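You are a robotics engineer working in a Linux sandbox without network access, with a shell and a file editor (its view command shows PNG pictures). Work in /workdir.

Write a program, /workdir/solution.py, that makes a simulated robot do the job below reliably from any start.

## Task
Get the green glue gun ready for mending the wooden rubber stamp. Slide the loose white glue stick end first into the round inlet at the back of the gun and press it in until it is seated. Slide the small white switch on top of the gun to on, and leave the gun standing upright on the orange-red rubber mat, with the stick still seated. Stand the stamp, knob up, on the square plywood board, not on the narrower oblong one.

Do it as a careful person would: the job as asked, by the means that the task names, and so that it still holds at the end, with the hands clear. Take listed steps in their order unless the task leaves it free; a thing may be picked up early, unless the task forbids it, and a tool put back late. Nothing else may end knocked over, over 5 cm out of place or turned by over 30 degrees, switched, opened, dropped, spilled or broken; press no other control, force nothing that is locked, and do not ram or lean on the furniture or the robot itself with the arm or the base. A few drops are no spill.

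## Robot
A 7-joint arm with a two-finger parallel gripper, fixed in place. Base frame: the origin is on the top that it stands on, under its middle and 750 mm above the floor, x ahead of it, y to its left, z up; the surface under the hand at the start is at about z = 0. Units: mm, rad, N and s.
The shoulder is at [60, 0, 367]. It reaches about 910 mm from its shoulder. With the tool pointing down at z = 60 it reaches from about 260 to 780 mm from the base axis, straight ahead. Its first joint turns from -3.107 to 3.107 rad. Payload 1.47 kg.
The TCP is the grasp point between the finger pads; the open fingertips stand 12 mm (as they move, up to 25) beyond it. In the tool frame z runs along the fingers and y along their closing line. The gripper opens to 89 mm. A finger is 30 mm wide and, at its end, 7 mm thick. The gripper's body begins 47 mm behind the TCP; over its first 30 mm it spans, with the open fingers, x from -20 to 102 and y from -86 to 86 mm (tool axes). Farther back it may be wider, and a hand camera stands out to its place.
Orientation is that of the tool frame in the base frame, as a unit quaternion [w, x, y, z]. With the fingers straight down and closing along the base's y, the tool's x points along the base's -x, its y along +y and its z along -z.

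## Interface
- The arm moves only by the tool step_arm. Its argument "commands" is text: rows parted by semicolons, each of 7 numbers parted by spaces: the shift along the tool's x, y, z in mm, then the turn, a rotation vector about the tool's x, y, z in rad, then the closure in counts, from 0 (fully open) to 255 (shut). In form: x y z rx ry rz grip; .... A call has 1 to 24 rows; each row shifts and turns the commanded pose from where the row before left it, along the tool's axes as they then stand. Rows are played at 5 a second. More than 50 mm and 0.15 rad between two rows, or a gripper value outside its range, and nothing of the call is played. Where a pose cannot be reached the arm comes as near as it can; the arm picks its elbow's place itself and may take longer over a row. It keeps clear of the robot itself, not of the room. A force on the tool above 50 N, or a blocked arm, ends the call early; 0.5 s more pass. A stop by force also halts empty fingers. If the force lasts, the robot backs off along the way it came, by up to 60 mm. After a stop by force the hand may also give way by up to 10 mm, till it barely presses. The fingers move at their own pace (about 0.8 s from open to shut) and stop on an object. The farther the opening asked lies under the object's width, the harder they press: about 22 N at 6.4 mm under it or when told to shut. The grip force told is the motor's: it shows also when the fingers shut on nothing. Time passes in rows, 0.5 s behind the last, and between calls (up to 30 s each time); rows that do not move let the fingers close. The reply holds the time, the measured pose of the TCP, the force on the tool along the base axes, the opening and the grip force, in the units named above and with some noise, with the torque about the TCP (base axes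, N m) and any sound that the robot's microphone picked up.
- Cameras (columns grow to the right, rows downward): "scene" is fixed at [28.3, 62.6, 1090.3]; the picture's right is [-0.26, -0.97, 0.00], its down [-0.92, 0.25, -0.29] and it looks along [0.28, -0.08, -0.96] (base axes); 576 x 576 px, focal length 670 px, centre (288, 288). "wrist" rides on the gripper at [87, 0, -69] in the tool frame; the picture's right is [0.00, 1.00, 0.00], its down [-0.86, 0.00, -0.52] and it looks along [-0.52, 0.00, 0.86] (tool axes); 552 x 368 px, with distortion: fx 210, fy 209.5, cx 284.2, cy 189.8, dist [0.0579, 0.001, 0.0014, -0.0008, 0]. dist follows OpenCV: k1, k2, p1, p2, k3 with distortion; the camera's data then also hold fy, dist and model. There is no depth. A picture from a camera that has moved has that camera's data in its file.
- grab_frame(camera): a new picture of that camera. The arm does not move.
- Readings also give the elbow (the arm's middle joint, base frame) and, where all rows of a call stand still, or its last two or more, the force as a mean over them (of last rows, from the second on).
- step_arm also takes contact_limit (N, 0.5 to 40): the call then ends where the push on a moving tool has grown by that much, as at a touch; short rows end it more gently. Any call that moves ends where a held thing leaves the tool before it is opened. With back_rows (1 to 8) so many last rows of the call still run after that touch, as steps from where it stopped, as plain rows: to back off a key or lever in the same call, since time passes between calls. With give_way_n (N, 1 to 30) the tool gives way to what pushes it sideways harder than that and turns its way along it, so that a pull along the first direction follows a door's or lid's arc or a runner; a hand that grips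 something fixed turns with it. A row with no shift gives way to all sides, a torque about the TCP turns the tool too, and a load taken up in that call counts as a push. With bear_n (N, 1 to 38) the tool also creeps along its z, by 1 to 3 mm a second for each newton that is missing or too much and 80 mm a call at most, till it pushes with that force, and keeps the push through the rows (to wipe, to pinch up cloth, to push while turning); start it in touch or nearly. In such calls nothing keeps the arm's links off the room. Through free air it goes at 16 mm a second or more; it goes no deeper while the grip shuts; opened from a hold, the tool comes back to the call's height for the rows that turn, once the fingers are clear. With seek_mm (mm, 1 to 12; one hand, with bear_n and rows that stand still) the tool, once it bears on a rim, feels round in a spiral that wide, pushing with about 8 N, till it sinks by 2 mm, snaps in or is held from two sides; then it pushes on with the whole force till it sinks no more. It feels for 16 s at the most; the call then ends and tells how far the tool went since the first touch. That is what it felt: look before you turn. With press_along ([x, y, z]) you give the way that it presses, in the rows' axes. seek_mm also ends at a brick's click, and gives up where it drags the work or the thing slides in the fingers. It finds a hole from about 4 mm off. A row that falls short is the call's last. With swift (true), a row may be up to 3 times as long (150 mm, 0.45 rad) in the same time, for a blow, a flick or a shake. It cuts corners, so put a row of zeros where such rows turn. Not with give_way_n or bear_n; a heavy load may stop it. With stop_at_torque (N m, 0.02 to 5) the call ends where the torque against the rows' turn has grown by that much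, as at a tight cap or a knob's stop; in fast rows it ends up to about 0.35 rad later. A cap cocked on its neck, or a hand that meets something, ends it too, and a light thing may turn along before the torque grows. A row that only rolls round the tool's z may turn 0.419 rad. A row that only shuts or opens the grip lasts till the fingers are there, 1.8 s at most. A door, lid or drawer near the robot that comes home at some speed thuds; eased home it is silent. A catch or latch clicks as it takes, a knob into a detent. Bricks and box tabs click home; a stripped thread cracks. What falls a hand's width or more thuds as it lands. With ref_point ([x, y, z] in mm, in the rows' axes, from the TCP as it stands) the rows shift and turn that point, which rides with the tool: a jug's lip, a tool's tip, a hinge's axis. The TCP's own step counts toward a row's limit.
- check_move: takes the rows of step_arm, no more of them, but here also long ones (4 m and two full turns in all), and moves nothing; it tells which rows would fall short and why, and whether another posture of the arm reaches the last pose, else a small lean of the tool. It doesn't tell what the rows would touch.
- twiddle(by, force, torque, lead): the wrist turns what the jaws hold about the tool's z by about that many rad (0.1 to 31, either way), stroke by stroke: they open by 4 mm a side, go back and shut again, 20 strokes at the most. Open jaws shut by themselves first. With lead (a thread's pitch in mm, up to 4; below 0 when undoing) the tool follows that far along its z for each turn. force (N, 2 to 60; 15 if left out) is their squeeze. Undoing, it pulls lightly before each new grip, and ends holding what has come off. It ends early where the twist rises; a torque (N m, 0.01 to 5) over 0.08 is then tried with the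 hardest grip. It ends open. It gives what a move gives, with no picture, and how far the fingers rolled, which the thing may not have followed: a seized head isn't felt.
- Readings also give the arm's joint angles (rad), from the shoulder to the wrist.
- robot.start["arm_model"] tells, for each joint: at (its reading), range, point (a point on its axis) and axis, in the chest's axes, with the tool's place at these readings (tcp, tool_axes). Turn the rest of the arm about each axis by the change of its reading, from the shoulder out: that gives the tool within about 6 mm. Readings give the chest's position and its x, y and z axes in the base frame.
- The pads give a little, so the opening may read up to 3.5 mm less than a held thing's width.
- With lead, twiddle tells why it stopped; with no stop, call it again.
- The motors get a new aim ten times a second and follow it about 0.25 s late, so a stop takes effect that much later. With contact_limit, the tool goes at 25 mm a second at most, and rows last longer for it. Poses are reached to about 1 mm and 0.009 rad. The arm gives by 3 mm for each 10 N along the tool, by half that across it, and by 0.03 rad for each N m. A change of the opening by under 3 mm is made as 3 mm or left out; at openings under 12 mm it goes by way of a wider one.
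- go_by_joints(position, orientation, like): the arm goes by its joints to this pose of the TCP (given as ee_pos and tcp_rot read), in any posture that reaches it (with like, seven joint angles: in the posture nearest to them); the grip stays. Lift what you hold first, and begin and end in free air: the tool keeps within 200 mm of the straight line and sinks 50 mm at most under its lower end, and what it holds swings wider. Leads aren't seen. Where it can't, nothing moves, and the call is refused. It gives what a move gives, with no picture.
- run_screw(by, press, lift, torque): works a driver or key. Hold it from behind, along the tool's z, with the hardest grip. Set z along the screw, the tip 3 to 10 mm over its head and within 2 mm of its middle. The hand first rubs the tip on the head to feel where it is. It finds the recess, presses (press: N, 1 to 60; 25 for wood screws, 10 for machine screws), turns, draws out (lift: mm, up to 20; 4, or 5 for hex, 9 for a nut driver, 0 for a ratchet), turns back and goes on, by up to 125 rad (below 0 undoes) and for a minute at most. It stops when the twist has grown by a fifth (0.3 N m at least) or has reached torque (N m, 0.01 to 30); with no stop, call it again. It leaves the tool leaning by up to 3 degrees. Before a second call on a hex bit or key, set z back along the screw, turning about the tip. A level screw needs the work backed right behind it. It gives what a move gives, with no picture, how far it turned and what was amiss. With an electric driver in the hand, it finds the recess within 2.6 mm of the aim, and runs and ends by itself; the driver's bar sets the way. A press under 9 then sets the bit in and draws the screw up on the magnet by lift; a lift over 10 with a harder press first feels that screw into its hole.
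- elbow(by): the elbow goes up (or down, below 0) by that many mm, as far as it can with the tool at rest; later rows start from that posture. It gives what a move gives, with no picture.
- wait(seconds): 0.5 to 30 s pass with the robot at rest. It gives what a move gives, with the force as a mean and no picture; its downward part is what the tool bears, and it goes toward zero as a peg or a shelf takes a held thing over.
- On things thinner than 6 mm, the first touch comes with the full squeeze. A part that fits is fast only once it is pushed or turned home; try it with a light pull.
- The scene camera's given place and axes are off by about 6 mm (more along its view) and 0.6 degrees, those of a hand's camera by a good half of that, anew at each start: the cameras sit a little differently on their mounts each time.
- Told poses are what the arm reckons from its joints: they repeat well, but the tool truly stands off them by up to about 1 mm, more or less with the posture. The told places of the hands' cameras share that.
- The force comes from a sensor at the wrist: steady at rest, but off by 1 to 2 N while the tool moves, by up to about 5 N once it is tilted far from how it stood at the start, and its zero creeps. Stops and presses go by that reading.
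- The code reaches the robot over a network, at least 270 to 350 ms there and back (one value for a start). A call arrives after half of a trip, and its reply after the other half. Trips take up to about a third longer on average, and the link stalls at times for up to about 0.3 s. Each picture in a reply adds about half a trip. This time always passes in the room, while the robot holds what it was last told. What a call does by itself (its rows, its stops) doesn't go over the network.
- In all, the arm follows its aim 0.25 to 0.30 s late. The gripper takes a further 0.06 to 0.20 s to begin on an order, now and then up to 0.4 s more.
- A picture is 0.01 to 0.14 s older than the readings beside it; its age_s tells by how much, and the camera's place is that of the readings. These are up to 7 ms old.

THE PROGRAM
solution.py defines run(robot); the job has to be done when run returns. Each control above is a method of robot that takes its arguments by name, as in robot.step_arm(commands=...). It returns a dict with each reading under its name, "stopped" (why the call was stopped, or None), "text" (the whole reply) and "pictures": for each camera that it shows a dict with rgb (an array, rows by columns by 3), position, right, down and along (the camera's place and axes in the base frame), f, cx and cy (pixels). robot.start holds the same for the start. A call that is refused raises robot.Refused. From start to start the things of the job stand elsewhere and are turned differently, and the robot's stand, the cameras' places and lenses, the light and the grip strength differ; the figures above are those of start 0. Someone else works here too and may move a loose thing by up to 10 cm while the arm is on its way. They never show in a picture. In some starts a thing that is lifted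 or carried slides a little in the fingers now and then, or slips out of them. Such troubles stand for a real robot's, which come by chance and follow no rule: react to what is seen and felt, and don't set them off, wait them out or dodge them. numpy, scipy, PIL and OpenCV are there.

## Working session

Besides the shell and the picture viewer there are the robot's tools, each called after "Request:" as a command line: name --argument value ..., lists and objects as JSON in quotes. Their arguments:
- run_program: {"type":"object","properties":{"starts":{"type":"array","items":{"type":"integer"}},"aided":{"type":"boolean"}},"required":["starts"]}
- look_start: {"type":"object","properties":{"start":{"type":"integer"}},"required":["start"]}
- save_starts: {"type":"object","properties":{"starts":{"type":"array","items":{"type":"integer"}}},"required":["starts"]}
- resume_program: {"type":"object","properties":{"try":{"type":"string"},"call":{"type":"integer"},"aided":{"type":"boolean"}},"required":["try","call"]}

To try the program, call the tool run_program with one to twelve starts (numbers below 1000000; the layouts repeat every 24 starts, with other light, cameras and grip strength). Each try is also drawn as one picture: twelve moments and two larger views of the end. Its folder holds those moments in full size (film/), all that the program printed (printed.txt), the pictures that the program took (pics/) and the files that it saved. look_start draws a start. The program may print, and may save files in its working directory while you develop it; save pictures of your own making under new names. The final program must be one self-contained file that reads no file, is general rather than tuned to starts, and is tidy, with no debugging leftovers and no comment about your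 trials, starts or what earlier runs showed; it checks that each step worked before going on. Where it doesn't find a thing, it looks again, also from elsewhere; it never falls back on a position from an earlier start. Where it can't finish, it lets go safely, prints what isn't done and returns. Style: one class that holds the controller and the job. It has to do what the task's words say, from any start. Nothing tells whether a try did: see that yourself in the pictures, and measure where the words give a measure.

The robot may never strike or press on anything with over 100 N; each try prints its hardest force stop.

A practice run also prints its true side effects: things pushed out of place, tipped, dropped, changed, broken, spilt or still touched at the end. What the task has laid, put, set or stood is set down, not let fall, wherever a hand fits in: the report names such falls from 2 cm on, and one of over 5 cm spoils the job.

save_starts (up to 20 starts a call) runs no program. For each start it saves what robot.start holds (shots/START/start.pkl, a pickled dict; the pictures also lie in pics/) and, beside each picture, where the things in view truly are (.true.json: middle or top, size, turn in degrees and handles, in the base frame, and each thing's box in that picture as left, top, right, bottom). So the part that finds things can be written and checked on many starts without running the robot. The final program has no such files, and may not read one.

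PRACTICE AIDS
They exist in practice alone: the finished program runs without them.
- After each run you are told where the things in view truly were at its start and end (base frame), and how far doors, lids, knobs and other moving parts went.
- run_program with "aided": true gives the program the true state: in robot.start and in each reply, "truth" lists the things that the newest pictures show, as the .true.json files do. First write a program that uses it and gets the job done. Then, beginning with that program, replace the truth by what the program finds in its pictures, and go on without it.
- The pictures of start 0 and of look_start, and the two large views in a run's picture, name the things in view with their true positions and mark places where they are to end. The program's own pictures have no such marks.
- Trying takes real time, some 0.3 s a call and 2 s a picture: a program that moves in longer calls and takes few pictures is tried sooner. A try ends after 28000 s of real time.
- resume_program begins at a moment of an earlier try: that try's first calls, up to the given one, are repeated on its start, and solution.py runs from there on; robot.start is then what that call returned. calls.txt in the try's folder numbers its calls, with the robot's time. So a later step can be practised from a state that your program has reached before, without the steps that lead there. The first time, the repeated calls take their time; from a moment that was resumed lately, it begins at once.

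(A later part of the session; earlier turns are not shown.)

Request:
run_program --starts '[47,28,29,30,31,32,33,34,35,36,37,39]' --aided true

```text
start 47: the program ran to its end; ended at 270 s after 199 calls; force stops 0; side effects: none; picture: runs/028_start47/film.png
truly, at the start (base frame, mm): hot melt stick middle [283.0, 42.0, 5.0], turned -135.0 degrees; glue gun inlet top [439.0, -196.0, 95.0], turned 111.0 degrees; glue gun switch middle [426.0, -162.0, 117.0], slid to 0.0 (shut 0.0, open 9.0); rubber stamp middle [218.0, 24.0, 38.0], turned 53.0 degrees; plywood coaster blank middle [373.0, 105.0, 3.0], turned -79.0 degrees; glue gun middle [446.0, -213.0, 56.0], turned -70.0 degrees; iron rest top [161.0, -272.0, 6.0], turned 36.0 degrees
truly, at the end (base frame, mm): hot melt stick middle [204.0, -329.0, 100.0], turned -143.0 degrees; glue gun inlet top [174.0, -289.0, 101.0], turned -113.0 degrees; glue gun switch middle [190.0, -311.0, 123.0], slid to 9.0 (shut 0.0, open 9.0); rubber stamp middle [372.0, 104.0, 43.0], turned 64.0 degrees; plywood coaster blank middle [373.0, 105.0, 3.0], turned -79.0 degrees; glue gun middle [162.0, -274.0, 62.0], turned 126.0 degrees; iron rest top [161.0, -272.0, 6.0], turned 36.0 degrees; silicone iron rest middle [161.0, -272.0, 3.0], turned 36.0 degrees
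truly, parts that move: glue gun switch slides from 0 (shut) to 9 (open) mm: 0 at the start, 0 to 9 on the way, 9 at the end; glue gun trigger slides from 0 (shut) to 13 (open) mm: -0 at the start, -0 to -0 on the way, -0 at the end; dryer switch slides from 0 (shut) to 9 (open) mm: 0 at the start, 0 to 0 on the way, 0 at the end
The job is done.

start 28: the program ran to its end; ended at 337 s after 255 calls; force stops 0; side effects: none; picture: runs/028_start28/film.png
truly, at the start (base frame, mm): hot melt stick middle [318.0, 78.0, 5.0], turned -135.0 degrees; glue gun inlet top [431.0, -173.0, 95.0], turned -166.0 degrees; glue gun switch middle [397.0, -185.0, 117.0], slid to 0.0 (shut 0.0, open 9.0); rubber stamp middle [194.0, 148.0, 38.0], turned -145.0 degrees; plywood coaster blank middle [198.0, 325.0, 3.0], turned 9.0 degrees; glue gun middle [448.0, -166.0, 56.0], turned 19.0 degrees; iron rest top [156.0, -227.0, 6.0], turned 122.0 degrees
truly, at the end (base frame, mm): hot melt stick middle [228.0, -221.0, 100.0], turned -82.0 degrees; glue gun inlet top [178.0, -227.0, 101.0], turned -40.0 degrees; glue gun switch middle [205.0, -224.0, 123.0], slid to 9.0 (shut 0.0, open 9.0); rubber stamp middle [198.0, 326.0, 43.0], turned -125.0 degrees; plywood coaster blank middle [198.0, 325.0, 3.0], turned 9.0 degrees; glue gun middle [159.0, -230.0, 62.0], turned -174.0 degrees; iron rest top [156.0, -227.0, 6.0], turned 122.0 degrees; silicone iron rest middle [156.0, -227.0, 3.0], turned 122.0 degrees
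truly, parts that move: glue gun switch slides from 0 (shut) to 9 (open) mm: 0 at the start, 0 to 9 on the way, 9 at the end; dryer switch slides from 0 (shut) to 9 (open) mm: 0 at the start, 0 to 0 on the way, 0 at the end; glue gun trigger slides from 0 (shut) to 13 (open) mm: -0 at the start, -0 to -0 on the way, -0 at the end
Setback: the gun has slid in the fingers.
The job is done.

start 29: the program ran to its end; ended at 282 s after 192 calls; force stops 0; side effects: none; picture: runs/028_start29/film.png
truly, at the start (base frame, mm): hot melt stick middle [177.0, -205.0, 5.0], turned -135.0 degrees; glue gun inlet top [242.0, -386.0, 95.0], turned 137.0 degrees; glue gun switch middle [215.0, -411.0, 117.0], slid to 0.0 (shut 0.0, open 9.0); rubber stamp middle [235.0, 20.0, 38.0], turned 129.0 degrees; plywood coaster blank middle [268.0, -81.0, 3.0], turned -146.0 degrees; glue gun middle [255.0, -373.0, 56.0], turned 42.0 degrees; iron rest top [54.0, -330.0, 6.0], turned -22.0 degrees; glue drip tile middle [362.0, -274.0, 3.0], turned 49.0 degrees; silicone iron rest middle [54.0, -330.0, 3.0], turned -22.0 degrees; dryer switch middle [506.0, -230.0, 58.0], slid to 0.0 (shut 0.0, open 9.0)
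truly, at the end (base frame, mm): hot melt stick middle [33.0, -394.0, 100.0], turned 159.0 degrees; glue gun inlet top [51.0, -348.0, 101.0], turned -72.0 degrees; glue gun switch middle [41.0, -373.0, 123.0], slid to 9.0 (shut 0.0, open 9.0); rubber stamp middle [268.0, -81.0, 43.0], turned 101.0 degrees; plywood coaster blank middle [268.0, -81.0, 3.0], turned -146.0 degrees; glue gun middle [57.0, -330.0, 62.0], turned 70.0 degrees; silicone iron rest middle [54.0, -330.0, 3.0], turned -22.0 degrees
truly, parts that move: glue gun switch slides from 0 (shut) to 9 (open) mm: 0 at the start, 0 to 9 on the way, 9 at the end; dryer switch slides from 0 (shut) to 9 (open) mm: 0 at the start, 0 to 0 on the way, 0 at the end; glue pump slides from 0 (shut) to 13 (open) mm: -0 at the start, -0 to -0 on the way, -0 at the end; glue gun trigger slides from 0 (shut) to 13 (open) mm: -0 at the start, -0 to -0 on the way, -0 at the end
Setback: the fingers have missed the stick.
[73]   see #12 stick True q=0.88 shift 80.7 err [1.6 0.3 0.1]
The job is done.

start 30: the program ran to its end; ended at 289 s after 203 calls; force stops 0; side effects: none; picture: runs/028_start30/film.png
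truly, at the start (base frame, mm): hot melt stick middle [177.0, -205.0, 5.0], turned -135.0 degrees; glue gun inlet top [276.0, -434.0, 95.0], turned -137.0 degrees; glue gun switch middle [251.0, -461.0, 117.0], slid to 0.0 (shut 0.0, open 9.0); rubber stamp middle [318.0, 31.0, 38.0], turned 95.0 degrees; plywood coaster blank middle [488.0, -96.0, 3.0], turned -81.0 degrees; glue gun middle [288.0, -420.0, 56.0], turned 47.0 degrees; iron rest top [-12.0, -470.0, 6.0], turned -18.0 degrees; glue drip tile middle [362.0, -274.0, 3.0], turned 49.0 degrees; dryer switch middle [506.0, -230.0, 58.0], slid to 0.0 (shut 0.0, open 9.0); craft dryer middle [523.0, -212.0, 27.0], turned 45.0 degrees
truly, at the end (base frame, mm): hot melt stick middle [-15.0, -537.0, 100.0], turned 178.0 degrees; glue gun inlet top [-12.0, -487.0, 101.0], turned 130.0 degrees; glue gun switch middle [-13.0, -514.0, 123.0], slid to 9.0 (shut 0.0, open 9.0); rubber stamp middle [490.0, -96.0, 43.0], turned 74.0 degrees; plywood coaster blank middle [488.0, -96.0, 3.0], turned -81.0 degrees; glue gun middle [-12.0, -468.0, 62.0], turned 88.0 degrees; silicone iron rest middle [-12.0, -470.0, 3.0], turned -18.0 degrees
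truly, parts that move: glue gun switch slides from 0 (shut) to 9 (open) mm: 0 at the start, 0 to 9 on the way, 9 at the end; dryer switch slides from 0 (shut) to 9 (open) mm: 0 at the start, 0 to 0 on the way, 0 at the end; glue pump slides from 0 (shut) to 13 (open) mm: -0 at the start, -0 to -0 on the way, -0 at the end; glue gun trigger slides from 0 (shut) to 13 (open) mm: -0 at the start, -0 to -0 on the way, -0 at the end
Setback: the arm stopped short: out of reach.
The job is done.

start 31: the program ran to its end; ended at 252 s after 193 calls; force stops 0; side effects: none; picture: runs/028_start31/film.png
truly, at the start (base frame, mm): hot melt stick middle [270.0, -120.0, 5.0], turned -90.0 degrees; glue gun inlet top [539.0, -252.0, 95.0], turned 163.0 degrees; glue gun switch middle [504.0, -243.0, 117.0], slid to 0.0 (shut 0.0, open 9.0); rubber stamp middle [338.0, 15.0, 38.0], turned 111.0 degrees; plywood coaster blank middle [200.0, 24.0, 3.0], turned -118.0 degrees; glue gun middle [557.0, -257.0, 56.0], turned -15.0 degrees; iron rest top [235.0, -368.0, 6.0], turned -171.0 degrees; dryer switch middle [520.0, 95.0, 58.0], slid to 0.0 (shut 0.0, open 9.0); flat paste brush middle [274.0, 200.0, 87.0], turned 90.0 degrees; glue drip tile middle [450.0, -38.0, 3.0], turned 94.0 degrees; craft dryer middle [520.0, 120.0, 27.0], turned 90.0 degrees; glue pump middle [356.0, 330.0, 166.0], slid to -0.0 (shut 0.0, open 13.0); brush pot middle [300.0, 200.0, 40.0], turned 90.0 degrees
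truly, at the end (base frame, mm): hot melt stick middle [261.0, -430.0, 100.0], turned -157.0 degrees; glue gun inlet top [242.0, -383.0, 101.0], turned -24.0 degrees; glue gun switch middle [252.0, -408.0, 123.0], slid to 9.0 (shut 0.0, open 9.0); rubber stamp middle [202.0, 25.0, 43.0], turned 118.0 degrees; plywood coaster blank middle [200.0, 24.0, 3.0], turned -118.0 degrees; glue gun middle [234.0, -366.0, 62.0], turned 113.0 degrees; silicone iron rest middle [235.0, -368.0, 3.0], turned -171.0 degrees
truly, parts that move: glue gun switch slides from 0 (shut) to 9 (open) mm: 0 at the start, 0 to 9 on the way, 9 at the end; dryer switch slides from 0 (shut) to 9 (open) mm: 0 at the start, 0 to 0 on the way, 0 at the end; glue pump slides from 0 (shut) to 13 (open) mm: -0 at the start, -0 to -0 on the way, -0 at the end; glue gun trigger slides from 0 (shut) to 13 (open) mm: -0 at the start, -0 to -0 on the way, -0 at the end; ink pad lid turns from 0 (shut) to 180 (open) degrees: 180 at the start, 180 to 180 on the way, 180 at the end
The job is done.

start 32: the program ran to its end; ended at 278 s after 193 calls; force stops 0; side effects: none; picture: runs/028_start32/film.png
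truly, at the start (base frame, mm): hot melt stick middle [177.0, -205.0, 5.0], turned -135.0 degrees; glue gun inlet top [237.0, -491.0, 95.0], turned 143.0 degrees; glue gun switch middle [259.0, -519.0, 117.0], slid to 0.0 (shut 0.0, open 9.0); rubber stamp middle [269.0, -231.0, 38.0], turned -133.0 degrees; plywood coaster blank middle [279.0, -36.0, 3.0], turned -90.0 degrees; glue gun middle [224.0, -477.0, 56.0], turned 129.0 degrees; iron rest top [-6.0, -362.0, 6.0], turned 176.0 degrees; silicone iron rest middle [-6.0, -362.0, 3.0], turned 176.0 degrees
truly, at the end (base frame, mm): hot melt stick middle [-10.0, -433.0, 100.0], turned -178.0 degrees; glue gun inlet top [-10.0, -382.0, 101.0], turned -118.0 degrees; glue gun switch middle [-9.0, -409.0, 123.0], slid to 9.0 (shut 0.0, open 9.0); rubber stamp middle [278.0, -36.0, 43.0], turned -94.0 degrees; plywood coaster blank middle [279.0, -36.0, 3.0], turned -90.0 degrees; glue gun middle [-11.0, -363.0, 62.0], turned 92.0 degrees; iron rest top [-6.0, -362.0, 6.0], turned 176.0 degrees; silicone iron rest middle [-6.0, -362.0, 3.0], turned 176.0 degrees
truly, parts that move: glue gun switch slides from 0 (shut) to 9 (open) mm: 0 at the start, 0 to 9 on the way, 9 at the end; dryer switch slides from 0 (shut) to 9 (open) mm: 0 at the start, 0 to 0 on the way, 0 at the end; glue pump slides from 0 (shut) to 13 (open) mm: -0 at the start, -0 to -0 on the way, -0 at the end; glue gun trigger slides from 0 (shut) to 13 (open) mm: -0 at the start, -0 to -0 on the way, -0 at the end
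The job is done.

start 33: the program ran to its end; ended at 308 s after 214 calls; force stops 0; side effects: none; picture: runs/028_start33/film.png
truly, at the start (base frame, mm): hot melt stick middle [270.0, -120.0, 5.0], turned -90.0 degrees; glue gun inlet top [409.0, -214.0, 95.0], turned -20.0 degrees; glue gun switch middle [444.0, -224.0, 117.0], slid to 0.0 (shut 0.0, open 9.0); rubber stamp middle [74.0, -223.0, 38.0], turned 151.0 degrees; plywood coaster blank middle [258.0, -8.0, 3.0], turned 12.0 degrees; glue gun middle [391.0, -209.0, 56.0], turned 163.0 degrees; iron rest top [332.0, -414.0, 6.0], turned 63.0 degrees
truly, at the end (base frame, mm): hot melt stick middle [392.0, -443.0, 100.0], turned 67.0 degrees; glue gun inlet top [346.0, -423.0, 101.0], turned 16.0 degrees; glue gun switch middle [371.0, -433.0, 123.0], slid to 9.0 (shut 0.0, open 9.0); rubber stamp middle [257.0, -7.0, 43.0], turned -122.0 degrees; plywood coaster blank middle [258.0, -8.0, 3.0], turned 12.0 degrees; glue gun middle [328.0, -416.0, 62.0], turned 158.0 degrees; iron rest top [332.0, -414.0, 6.0], turned 63.0 degrees; glue gun trigger middle [339.0, -420.0, 62.0], slid to -0.0 (shut 0.0, open 13.0); silicone iron rest middle [332.0, -414.0, 3.0], turned 63.0 degrees
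truly, parts that move: glue gun switch slides from 0 (shut) to 9 (open) mm: 0 at the start, 0 to 9 on the way, 9 at the end; glue gun trigger slides from 0 (shut) to 13 (open) mm: -0 at the start, -0 to -0 on the way, -0 at the end; dryer switch slides from 0 (shut) to 9 (open) mm: 0 at the start, 0 to 0 on the way, 0 at the end; glue pump slides from 0 (shut) to 13 (open) mm: -0 at the start, -0 to -0 on the way, -0 at the end
[88]   enter (0, 0.2) False F [1.9, -0.3, -0.3]
[96]   enter (0, 1.4) False F [1.3, -0.3, -0.4]
The job is done.

start 34: the program ran to its end; ended at 315 s after 217 calls; force stops 0; side effects: none; picture: runs/028_start34/film.png
truly, at the start (base frame, mm): hot melt stick middle [318.0, 78.0, 5.0], turned -135.0 degrees; glue gun inlet top [429.0, -96.0, 95.0], turned -76.0 degrees; glue gun switch middle [442.0, -130.0, 117.0], slid to 0.0 (shut 0.0, open 9.0); rubber stamp middle [187.0, 323.0, 38.0], turned 84.0 degrees; plywood coaster blank middle [436.0, 97.0, 3.0], turned 51.0 degrees; glue gun middle [422.0, -78.0, 56.0], turned 111.0 degrees; iron rest top [232.0, -204.0, 6.0], turned -134.0 degrees
truly, at the end (base frame, mm): hot melt stick middle [277.0, -249.0, 100.0], turned -134.0 degrees; glue gun inlet top [241.0, -215.0, 101.0], turned -165.0 degrees; glue gun switch middle [261.0, -233.0, 123.0], slid to 9.0 (shut 0.0, open 9.0); rubber stamp middle [435.0, 96.0, 43.0], turned 30.0 degrees; plywood coaster blank middle [436.0, 97.0, 3.0], turned 51.0 degrees; glue gun middle [227.0, -202.0, 62.0], turned 137.0 degrees; iron rest top [232.0, -204.0, 6.0], turned -134.0 degrees; silicone iron rest middle [232.0, -204.0, 3.0], turned -134.0 degrees
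truly, parts that move: glue gun switch slides from 0 (shut) to 9 (open) mm: 0 at the start, 0 to 9 on the way, 9 at the end; glue gun trigger slides from 0 (shut) to 13 (open) mm: -0 at the start, -0 to -0 on the way, -0 at the end; dryer switch slides from 0 (shut) to 9 (open) mm: 0 at the start, 0 to 0 on the way, 0 at the end
Setback: the fingers have missed the stick.
[74]   see #12 stick True q=0.71 shift 54.4 err [ 1.1 -2.1  0.5]
The job is done.

start 35: the program ran to its end; ended at 262 s after 184 calls; force stops 0; side effects: none; picture: runs/028_start35/film.png
truly, at the start (base frame, mm): hot melt stick middle [220.0, 280.0, 5.0], turned -90.0 degrees; glue gun inlet top [472.0, 190.0, 95.0], turned -175.0 degrees; glue gun switch middle [499.0, 166.0, 117.0], slid to 0.0 (shut 0.0, open 9.0); rubber stamp middle [232.0, 386.0, 38.0], turned -101.0 degrees; plywood coaster blank middle [72.0, 338.0, 3.0], turned -147.0 degrees; glue gun middle [458.0, 202.0, 56.0], turned 138.0 degrees; iron rest top [456.0, -41.0, 6.0], turned 55.0 degrees; dryer switch middle [470.0, 495.0, 58.0], slid to 0.0 (shut 0.0, open 9.0); glue drip tile middle [400.0, 362.0, 3.0], turned 94.0 degrees; craft dryer middle [470.0, 520.0, 27.0], turned 90.0 degrees; flat paste brush middle [224.0, 600.0, 87.0], turned 90.0 degrees
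truly, at the end (base frame, mm): hot melt stick middle [514.0, -82.0, 100.0], turned 54.0 degrees; glue gun inlet top [473.0, -53.0, 101.0], turned -158.0 degrees; glue gun switch middle [495.0, -68.0, 123.0], slid to 9.0 (shut 0.0, open 9.0); rubber stamp middle [73.0, 338.0, 43.0], turned -79.0 degrees; plywood coaster blank middle [72.0, 338.0, 3.0], turned -147.0 degrees; glue gun middle [457.0, -42.0, 62.0], turned 145.0 degrees; silicone iron rest middle [456.0, -41.0, 3.0], turned 55.0 degrees
truly, parts that move: glue gun switch slides from 0 (shut) to 9 (open) mm: 0 at the start, 0 to 9 on the way, 9 at the end; dryer switch slides from 0 (shut) to 9 (open) mm: 0 at the start, 0 to 0 on the way, 0 at the end; glue gun trigger slides from 0 (shut) to 13 (open) mm: -0 at the start, -0 to -0 on the way, -0 at the end
The job is done.

start 36: the program ran to its end; ended at 662 s after 506 calls; force stops 0; side effects: stamp tipped; stamp was not pressed home; picture: runs/028_start36/film.png
truly, at the start (base frame, mm): hot melt stick middle [270.0, -120.0, 5.0], turned -90.0 degrees; glue gun inlet top [436.0, -181.0, 95.0], turned 44.0 degrees; glue gun switch middle [463.0, -157.0, 117.0], slid to 0.0 (shut 0.0, open 9.0); rubber stamp middle [158.0, -224.0, 38.0], turned -131.0 degrees; plywood coaster blank middle [165.0, 330.0, 3.0], turned 106.0 degrees; glue gun middle [422.0, -194.0, 56.0], turned -138.0 degrees; iron rest top [390.0, -378.0, 6.0], turned -99.0 degrees
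truly, at the end (base frame, mm): hot melt stick middle [460.0, -390.0, 100.0], turned -98.0 degrees; glue gun inlet top [410.0, -382.0, 101.0], turned -39.0 degrees; glue gun switch middle [437.0, -387.0, 123.0], slid to 9.0 (shut 0.0, open 9.0); rubber stamp middle [275.0, -265.0, 25.0], turned 77.0 degrees; plywood coaster blank middle [165.0, 330.0, 3.0], turned 106.0 degrees; glue gun middle [391.0, -380.0, 62.0], turned 171.0 degrees; iron rest top [390.0, -378.0, 6.0], turned -99.0 degrees; silicone iron rest middle [390.0, -378.0, 3.0], turned -99.0 degrees; glue drip tile middle [450.0, -38.0, 3.0], turned 94.0 degrees
truly, parts that move: glue gun switch slides from 0 (shut) to 9 (open) mm: 0 at the start, 0 to 9 on the way, 9 at the end; dryer switch slides from 0 (shut) to 9 (open) mm: 0 at the start, 0 to 0 on the way, 0 at the end; glue pump slides from 0 (shut) to 13 (open) mm: -0 at the start, -0 to -0 on the way, -0 at the end; glue gun trigger slides from 0 (shut) to 13 (open) mm: -0 at the start, -0 to -0 on the way, -0 at the end; ink pad lid turns from 0 (shut) to 180 (open) degrees: 180 at the start, 180 to 180 on the way, 180 at the end
stamp is no longer where it was.
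[306]   see #57 stamp False q=0.24 shift 0.0 err [588.2 237.9 -60.3]
[310]   see #58 stamp False q=0.21 shift 0.0 err [588.2 237.9 -60.3]
[321]   see #60 stamp False q=-0.01 shift 0.0 err [590.2 239.2 -61.1]
Setback: the stamp is no longer where it was.
[331]   see #62 stamp False q=0.24 shift 0.0 err [590.2 239.2 -61.1]
[335]   see #63 stamp False q=0.25 shift 0.0 err [590.2 239.2 -61.1]
[346]   see #65 stamp False q=0.02 shift 0.0 err [589.5 241.1 -62.2]
Setback: the stamp is no longer where it was.
[356]   see #67 stamp False q=0.24 shift 0.0 err [589.5 241.1 -62.2]
[360]   see #68 stamp False q=0.27 shift 0.0 err [589.5 241.1 -62.2]
[371]   see #70 stamp False q=0.01 shift 0.0 err [589.1 241.4 -61.4]
Setback: the stamp is no longer where it was.
[381]   see #72 stamp False q=0.23 shift 0.0 err [589.1 241.4 -61.4]
[385]   see #73 stamp False q=0.23 shift 0.0 err [589.1 241.4 -61.4]
[396]   see #75 stamp False q=0.02 shift 0.0 err [589.5 241.3 -61.3]
Setback: the stamp is no longer where it was.
[406]   see #77 stamp False q=0.12 shift 0.0 err [589.5 241.3 -61.3]
[410]   see #78 stamp False q=0.24 shift 0.0 err [589.5 241.3 -61.3]
[421]   see #80 stamp False q=0.01 shift 0.0 err [589.1 241.7 -61.7]
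Setback: the stamp is no longer where it was.
[431]   see #82 stamp False q=0.22 shift 0.0 err [589.1 241.7 -61.7]
[435]   see #83 stamp False q=0.13 shift 0.0 err [589.1 241.7 -61.7]
[440]   see #84 stamp False q=0.45 shift 0.0 err [589.1 241.7 -61.7]
[469]   see #93 stamp False q=0.17 shift 0.0 err [569.9 218.6 -58.3]
[473]   see #94 stamp False q=0.19 shift 0.0 err [569.9 218.6 -58.3]
[478]   see #95 stamp False q=0.43 shift 0.0 err [569.9 218.6 -58.3]
Setback: the stamp is not to be found.
[515]   see #105 stamp False q=0.22 shift 0.0 err [536.4 212.4 -61.6]
[519]   see #106 stamp False q=0.16 shift 0.0 err [536.4 212.4 -61.6]
[524]   see #107 stamp False q=0.34 shift 0.0 err [536.4 212.4 -61.6]
Setback: the stamp is not to be found.
[577]   see #125 stamp False q=0.25 shift 0.0 err [524.  213.4 -61.5]
[580]   see #126 stamp False q=0.21 shift 0.0 err [524.  213.4 -61.5]
[585]   see #127 stamp False q=0.34 shift 0.0 err [524.  213.4 -61.5]
[614]   see #136 stamp False q=0.15 shift 0.0 err [569.9 218.4 -58.4]
[618]   see #137 stamp False q=0.21 shift 0.0 err [569.9 218.4 -58.4]
[623]   see #138 stamp False q=0.44 shift 0.0 err [569.9 218.4 -58.4]
Setback: the stamp is not to be found.
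Not done: stand the stamp on the board.

start 37: the program ran to its end; ended at 287 s after 194 calls; force stops 0; side effects: none; picture: runs/028_start37/film.png
truly, at the start (base frame, mm): hot melt stick middle [247.0, 7.0, 5.0], turned -135.0 degrees; glue gun inlet top [379.0, -219.0, 95.0], turned 147.0 degrees; glue gun switch middle [415.0, -221.0, 117.0], slid to 0.0 (shut 0.0, open 9.0); rubber stamp middle [178.0, 98.0, 38.0], turned 143.0 degrees; plywood coaster blank middle [309.0, 57.0, 3.0], turned 28.0 degrees; glue gun middle [360.0, -219.0, 56.0], turned 178.0 degrees; iron rest top [99.0, -246.0, 6.0], turned -131.0 degrees; flat paste brush middle [477.0, 230.0, 87.0], turned 45.0 degrees; glue pump middle [627.0, 264.0, 166.0], slid to -0.0 (shut 0.0, open 13.0); brush pot middle [495.0, 212.0, 40.0], turned 45.0 degrees; dryer switch middle [576.0, -18.0, 58.0], slid to 0.0 (shut 0.0, open 9.0); glue drip tile middle [433.0, -62.0, 3.0], turned 49.0 degrees
truly, at the end (base frame, mm): hot melt stick middle [146.0, -286.0, 100.0], turned -128.0 degrees; glue gun inlet top [107.0, -254.0, 101.0], turned -42.0 degrees; glue gun switch middle [128.0, -272.0, 123.0], slid to 9.0 (shut 0.0, open 9.0); rubber stamp middle [309.0, 59.0, 43.0], turned 116.0 degrees; plywood coaster blank middle [309.0, 57.0, 3.0], turned 28.0 degrees; glue gun middle [92.0, -242.0, 62.0], turned 140.0 degrees; silicone iron rest middle [99.0, -246.0, 3.0], turned -131.0 degrees
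truly, parts that move: glue gun switch slides from 0 (shut) to 9 (open) mm: 0 at the start, 0 to 9 on the way, 9 at the end; glue pump slides from 0 (shut) to 13 (open) mm: -0 at the start, -0 to -0 on the way, -0 at the end; dryer switch slides from 0 (shut) to 9 (open) mm: 0 at the start, 0 to 0 on the way, 0 at the end; glue gun trigger slides from 0 (shut) to 13 (open) mm: -0 at the start, -0 to -0 on the way, -0 at the end
The job is done.

start 39: the program ran to its end; ended at 276 s after 194 calls; force stops 0; side effects: none; picture: runs/028_start39/film.png
truly, at the start (base frame, mm): hot melt stick middle [270.0, -120.0, 5.0], turned -90.0 degrees; glue gun inlet top [326.0, -229.0, 95.0], turned -18.0 degrees; glue gun switch middle [359.0, -245.0, 117.0], slid to 0.0 (shut 0.0, open 9.0); rubber stamp middle [59.0, -180.0, 38.0], turned -83.0 degrees; plywood coaster blank middle [309.0, 71.0, 3.0], turned -97.0 degrees; glue gun middle [309.0, -221.0, 56.0], turned 154.0 degrees; iron rest top [333.0, -414.0, 6.0], turned -77.0 degrees; glue gun trigger middle [319.0, -226.0, 56.0], slid to -0.0 (shut 0.0, open 13.0); silicone iron rest middle [333.0, -414.0, 3.0], turned -77.0 degrees
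truly, at the end (base frame, mm): hot melt stick middle [399.0, -397.0, 100.0], turned -76.0 degrees; glue gun inlet top [351.0, -409.0, 101.0], turned 28.0 degrees; glue gun switch middle [377.0, -403.0, 123.0], slid to 9.0 (shut 0.0, open 9.0); rubber stamp middle [308.0, 71.0, 43.0], turned 23.0 degrees; plywood coaster blank middle [309.0, 71.0, 3.0], turned -97.0 degrees; glue gun middle [332.0, -414.0, 62.0], turned -167.0 degrees; iron rest top [333.0, -414.0, 6.0], turned -77.0 degrees; silicone iron rest middle [333.0, -414.0, 3.0], turned -77.0 degrees; glue drip tile middle [450.0, -38.0, 3.0], turned 94.0 degrees
truly, parts that move: glue gun switch slides from 0 (shut) to 9 (open) mm: 0 at the start, 0 to 9 on the way, 9 at the end; glue gun trigger slides from 0 (shut) to 13 (open) mm: -0 at the start, -0 to -0 on the way, -0 at the end; dryer switch slides from 0 (shut) to 9 (open) mm: 0 at the start, 0 to 0 on the way, 0 at the end; glue pump slides from 0 (shut) to 13 (open) mm: -0 at the start, -0 to -0 on the way, -0 at the end
The job is done.
```

```bash
cd /workdir && ls && wc -l src/*.py && cat runs/028_start36/dev.txt | cut -c1-220 | tail -80
```

```text
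__pycache__
pics
runs
shots
solution.py
src
start0
tmp
tools
   80 src/a_geometry.py
  288 src/b_vision.py
  148 src/c_plan.py
  112 src/collect.py
  575 src/d_job.py
   85 src/z_dev.py
 1288 total
[346] > recover
[346]   unwind [1.  0.  0.3 2.6 0.  0.6 2.4]
[352] > stand_stamp
[354]   see #66 board True q=1.00 shift 0.3 err [ 2.9 -0.4 -0.1]
[356]   see #67 stamp False q=0.24 shift 0.0 err [589.5 241.1 -62.2]
[360]   see #68 stamp False q=0.27 shift 0.0 err [589.5 241.1 -62.2]
[365]   see #69 stamp True q=0.49 shift 0.5 err [589.1 241.4 -61.4]
[365]   plan the stamp checks 1 cost 7.2
[371]   see #70 stamp False q=0.01 shift 0.0 err [589.1 241.4 -61.4]
!!! Setback: the stamp is no longer where it was.
[371] > recover
[371]   unwind [ 1.   0.   0.3  2.6 -0.   0.6  2.4]
[378] > stand_stamp
[379]   see #71 board True q=1.00 shift 0.2 err [ 2.8 -0.6 -0.1]
[381]   see #72 stamp False q=0.23 shift 0.0 err [589.1 241.4 -61.4]
[385]   see #73 stamp False q=0.23 shift 0.0 err [589.1 241.4 -61.4]
[390]   see #74 stamp True q=0.46 shift 0.4 err [589.5 241.3 -61.3]
[390]   plan the stamp checks 1 cost 7.2
[396]   see #75 stamp False q=0.02 shift 0.0 err [589.5 241.3 -61.3]
!!! Setback: the stamp is no longer where it was.
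[396] > recover
[396]   unwind [1.  0.  0.3 2.6 0.  0.6 2.4]
[402] > stand_stamp
[404]   see #76 board True q=1.00 shift 0.3 err [ 3.1 -0.5 -0.1]
[406]   see #77 stamp False q=0.12 shift 0.0 err [589.5 241.3 -61.3]
[410]   see #78 stamp False q=0.24 shift 0.0 err [589.5 241.3 -61.3]
[415]   see #79 stamp True q=0.45 shift 0.5 err [589.1 241.7 -61.7]
[415]   plan the stamp checks 1 cost 7.2
[421]   see #80 stamp False q=0.01 shift 0.0 err [589.1 241.7 -61.7]
!!! Setback: the stamp is no longer where it was.
[421] > recover
[421]   unwind [ 1.   0.   0.3  2.6 -0.   0.6  2.4]
[427] > stand_stamp
[429]   see #81 board True q=1.00 shift 0.4 err [ 2.7 -0.7 -0.1]
[431]   see #82 stamp False q=0.22 shift 0.0 err [589.1 241.7 -61.7]
[435]   see #83 stamp False q=0.13 shift 0.0 err [589.1 241.7 -61.7]
[440]   see #84 stamp False q=0.45 shift 0.0 err [589.1 241.7 -61.7]
[442]   unwind [ 1.1 -0.2  0.1  2.3  0.   1.   0.9]
[459] survey offset [-1.1 -0.2  4.3] gun [ 1.1 -1.7 -0.2] mat [-0.8  0.6 -0.7] board [ 2.7 -0.7 -0.1] stick [75.3  4.6 -1.4] stamp [569.9 218.6 -58.3]
[469]   see #93 stamp False q=0.17 shift 0.0 err [569.9 218.6 -58.3]
[473]   see #94 stamp False q=0.19 shift 0.0 err [569.9 218.6 -58.3]
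[478]   see #95 stamp False q=0.43 shift 0.0 err [569.9 218.6 -58.3]
[480]   unwind [ 1.  -0.2  0.1  2.4  0.   1.   0.9]
[500] survey offset [-0.9 -0.4  4.4] gun [ 1.1 -1.7 -0.2] mat [-0.8  0.6 -0.7] board [ 2.7 -0.7 -0.1] stick [75.3  4.6 -1.4] stamp [536.4 212.4 -61.6]
!!! Setback: the stamp is not to be found.
[500] > recover
[500]   unwind [-0.3 -0.8 -0.7  2.6 -0.7  1.   0.5]
[507] > stand_stamp
[513]   see #104 board True q=1.00 shift 0.4 err [ 3.1 -0.8  0.1]
[515]   see #105 stamp False q=0.22 shift 0.0 err [536.4 212.4 -61.6]
[519]   see #106 stamp False q=0.16 shift 0.0 err [536.4 212.4 -61.6]
[524]   see #107 stamp False q=0.34 shift 0.0 err [536.4 212.4 -61.6]
[526]   unwind [ 0.  -0.6  1.   2.5  0.5  1.1  0.5]
[544] survey offset [-0.9 -0.4  4.6] gun [ 1.1 -1.7 -0.2] mat [-0.8  0.6 -0.7] board [ 3.1 -0.8  0.1] stick [75.3  4.6 -1.4] stamp MISSING
[549]   unwind [-0.3 -0.8 -0.7  2.6 -0.7  1.   0.5]
[567] survey offset [-0.9 -0.6  4.6] gun [ 1.1 -1.7 -0.2] mat [-0.8  0.6 -0.7] board [ 3.1 -0.8  0.1] stick [75.3  4.6 -1.4] stamp [524.  213.4 -61.5]
!!! Setback: the stamp is not to be found.
[567] > recover
[567]   unwind [ 0.9 -0.8  0.3  2.7  0.3  0.9 -0.2]
[573] > stand_stamp
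[575]   see #124 board True q=1.00 shift 0.3 err [ 3.3 -0.5 -0.2]
[577]   see #125 stamp False q=0.25 shift 0.0 err [524.  213.4 -61.5]
[580]   see #126 stamp False q=0.21 shift 0.0 err [524.  213.4 -61.5]
[585]   see #127 stamp False q=0.34 shift 0.0 err [524.  213.4 -61.5]
[587]   unwind [ 0.9 -0.4  0.1  2.5  0.1  1.   0.8]
[605] survey offset [-0.9 -0.1  4.5] gun [ 1.1 -1.7 -0.2] mat [-0.8  0.6 -0.7] board [ 3.3 -0.5 -0.2] stick [75.3  4.6 -1.4] stamp [569.9 218.4 -58.4]
[614]   see #136 stamp False q=0.15 shift 0.0 err [569.9 218.4 -58.4]
[618]   see #137 stamp False q=0.21 shift 0.0 err [569.9 218.4 -58.4]
[623]   see #138 stamp False q=0.44 shift 0.0 err [569.9 218.4 -58.4]
[625]   unwind [ 1.  -0.2  0.1  2.4  0.   1.   0.9]
[644] survey offset [-0.8 -0.2  4.5] gun [ 1.1 -1.7 -0.2] mat [-0.8  0.6 -0.7] board [ 3.3 -0.5 -0.2] stick [75.3  4.6 -1.4] stamp MISSING
!!! Setback: the stamp is not to be found.
[644] > recover
[644]   unwind [-0.3 -0.8 -0.7  2.6 -0.7  1.   0.5]
[656]   see #147 gun True q=0.95 shift 0.5 err [ 1.4 -1.2 -0.3]
[656] state length 41.3 true 44.7 switch 9.4 true 9.0 tilt 0
[656] > recover
[656]   unwind [-1.   0.4  0.3  1.9 -0.1  0.9  2.6]
!!! Not done: stand the stamp on the board.
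[662] real 878.1
```

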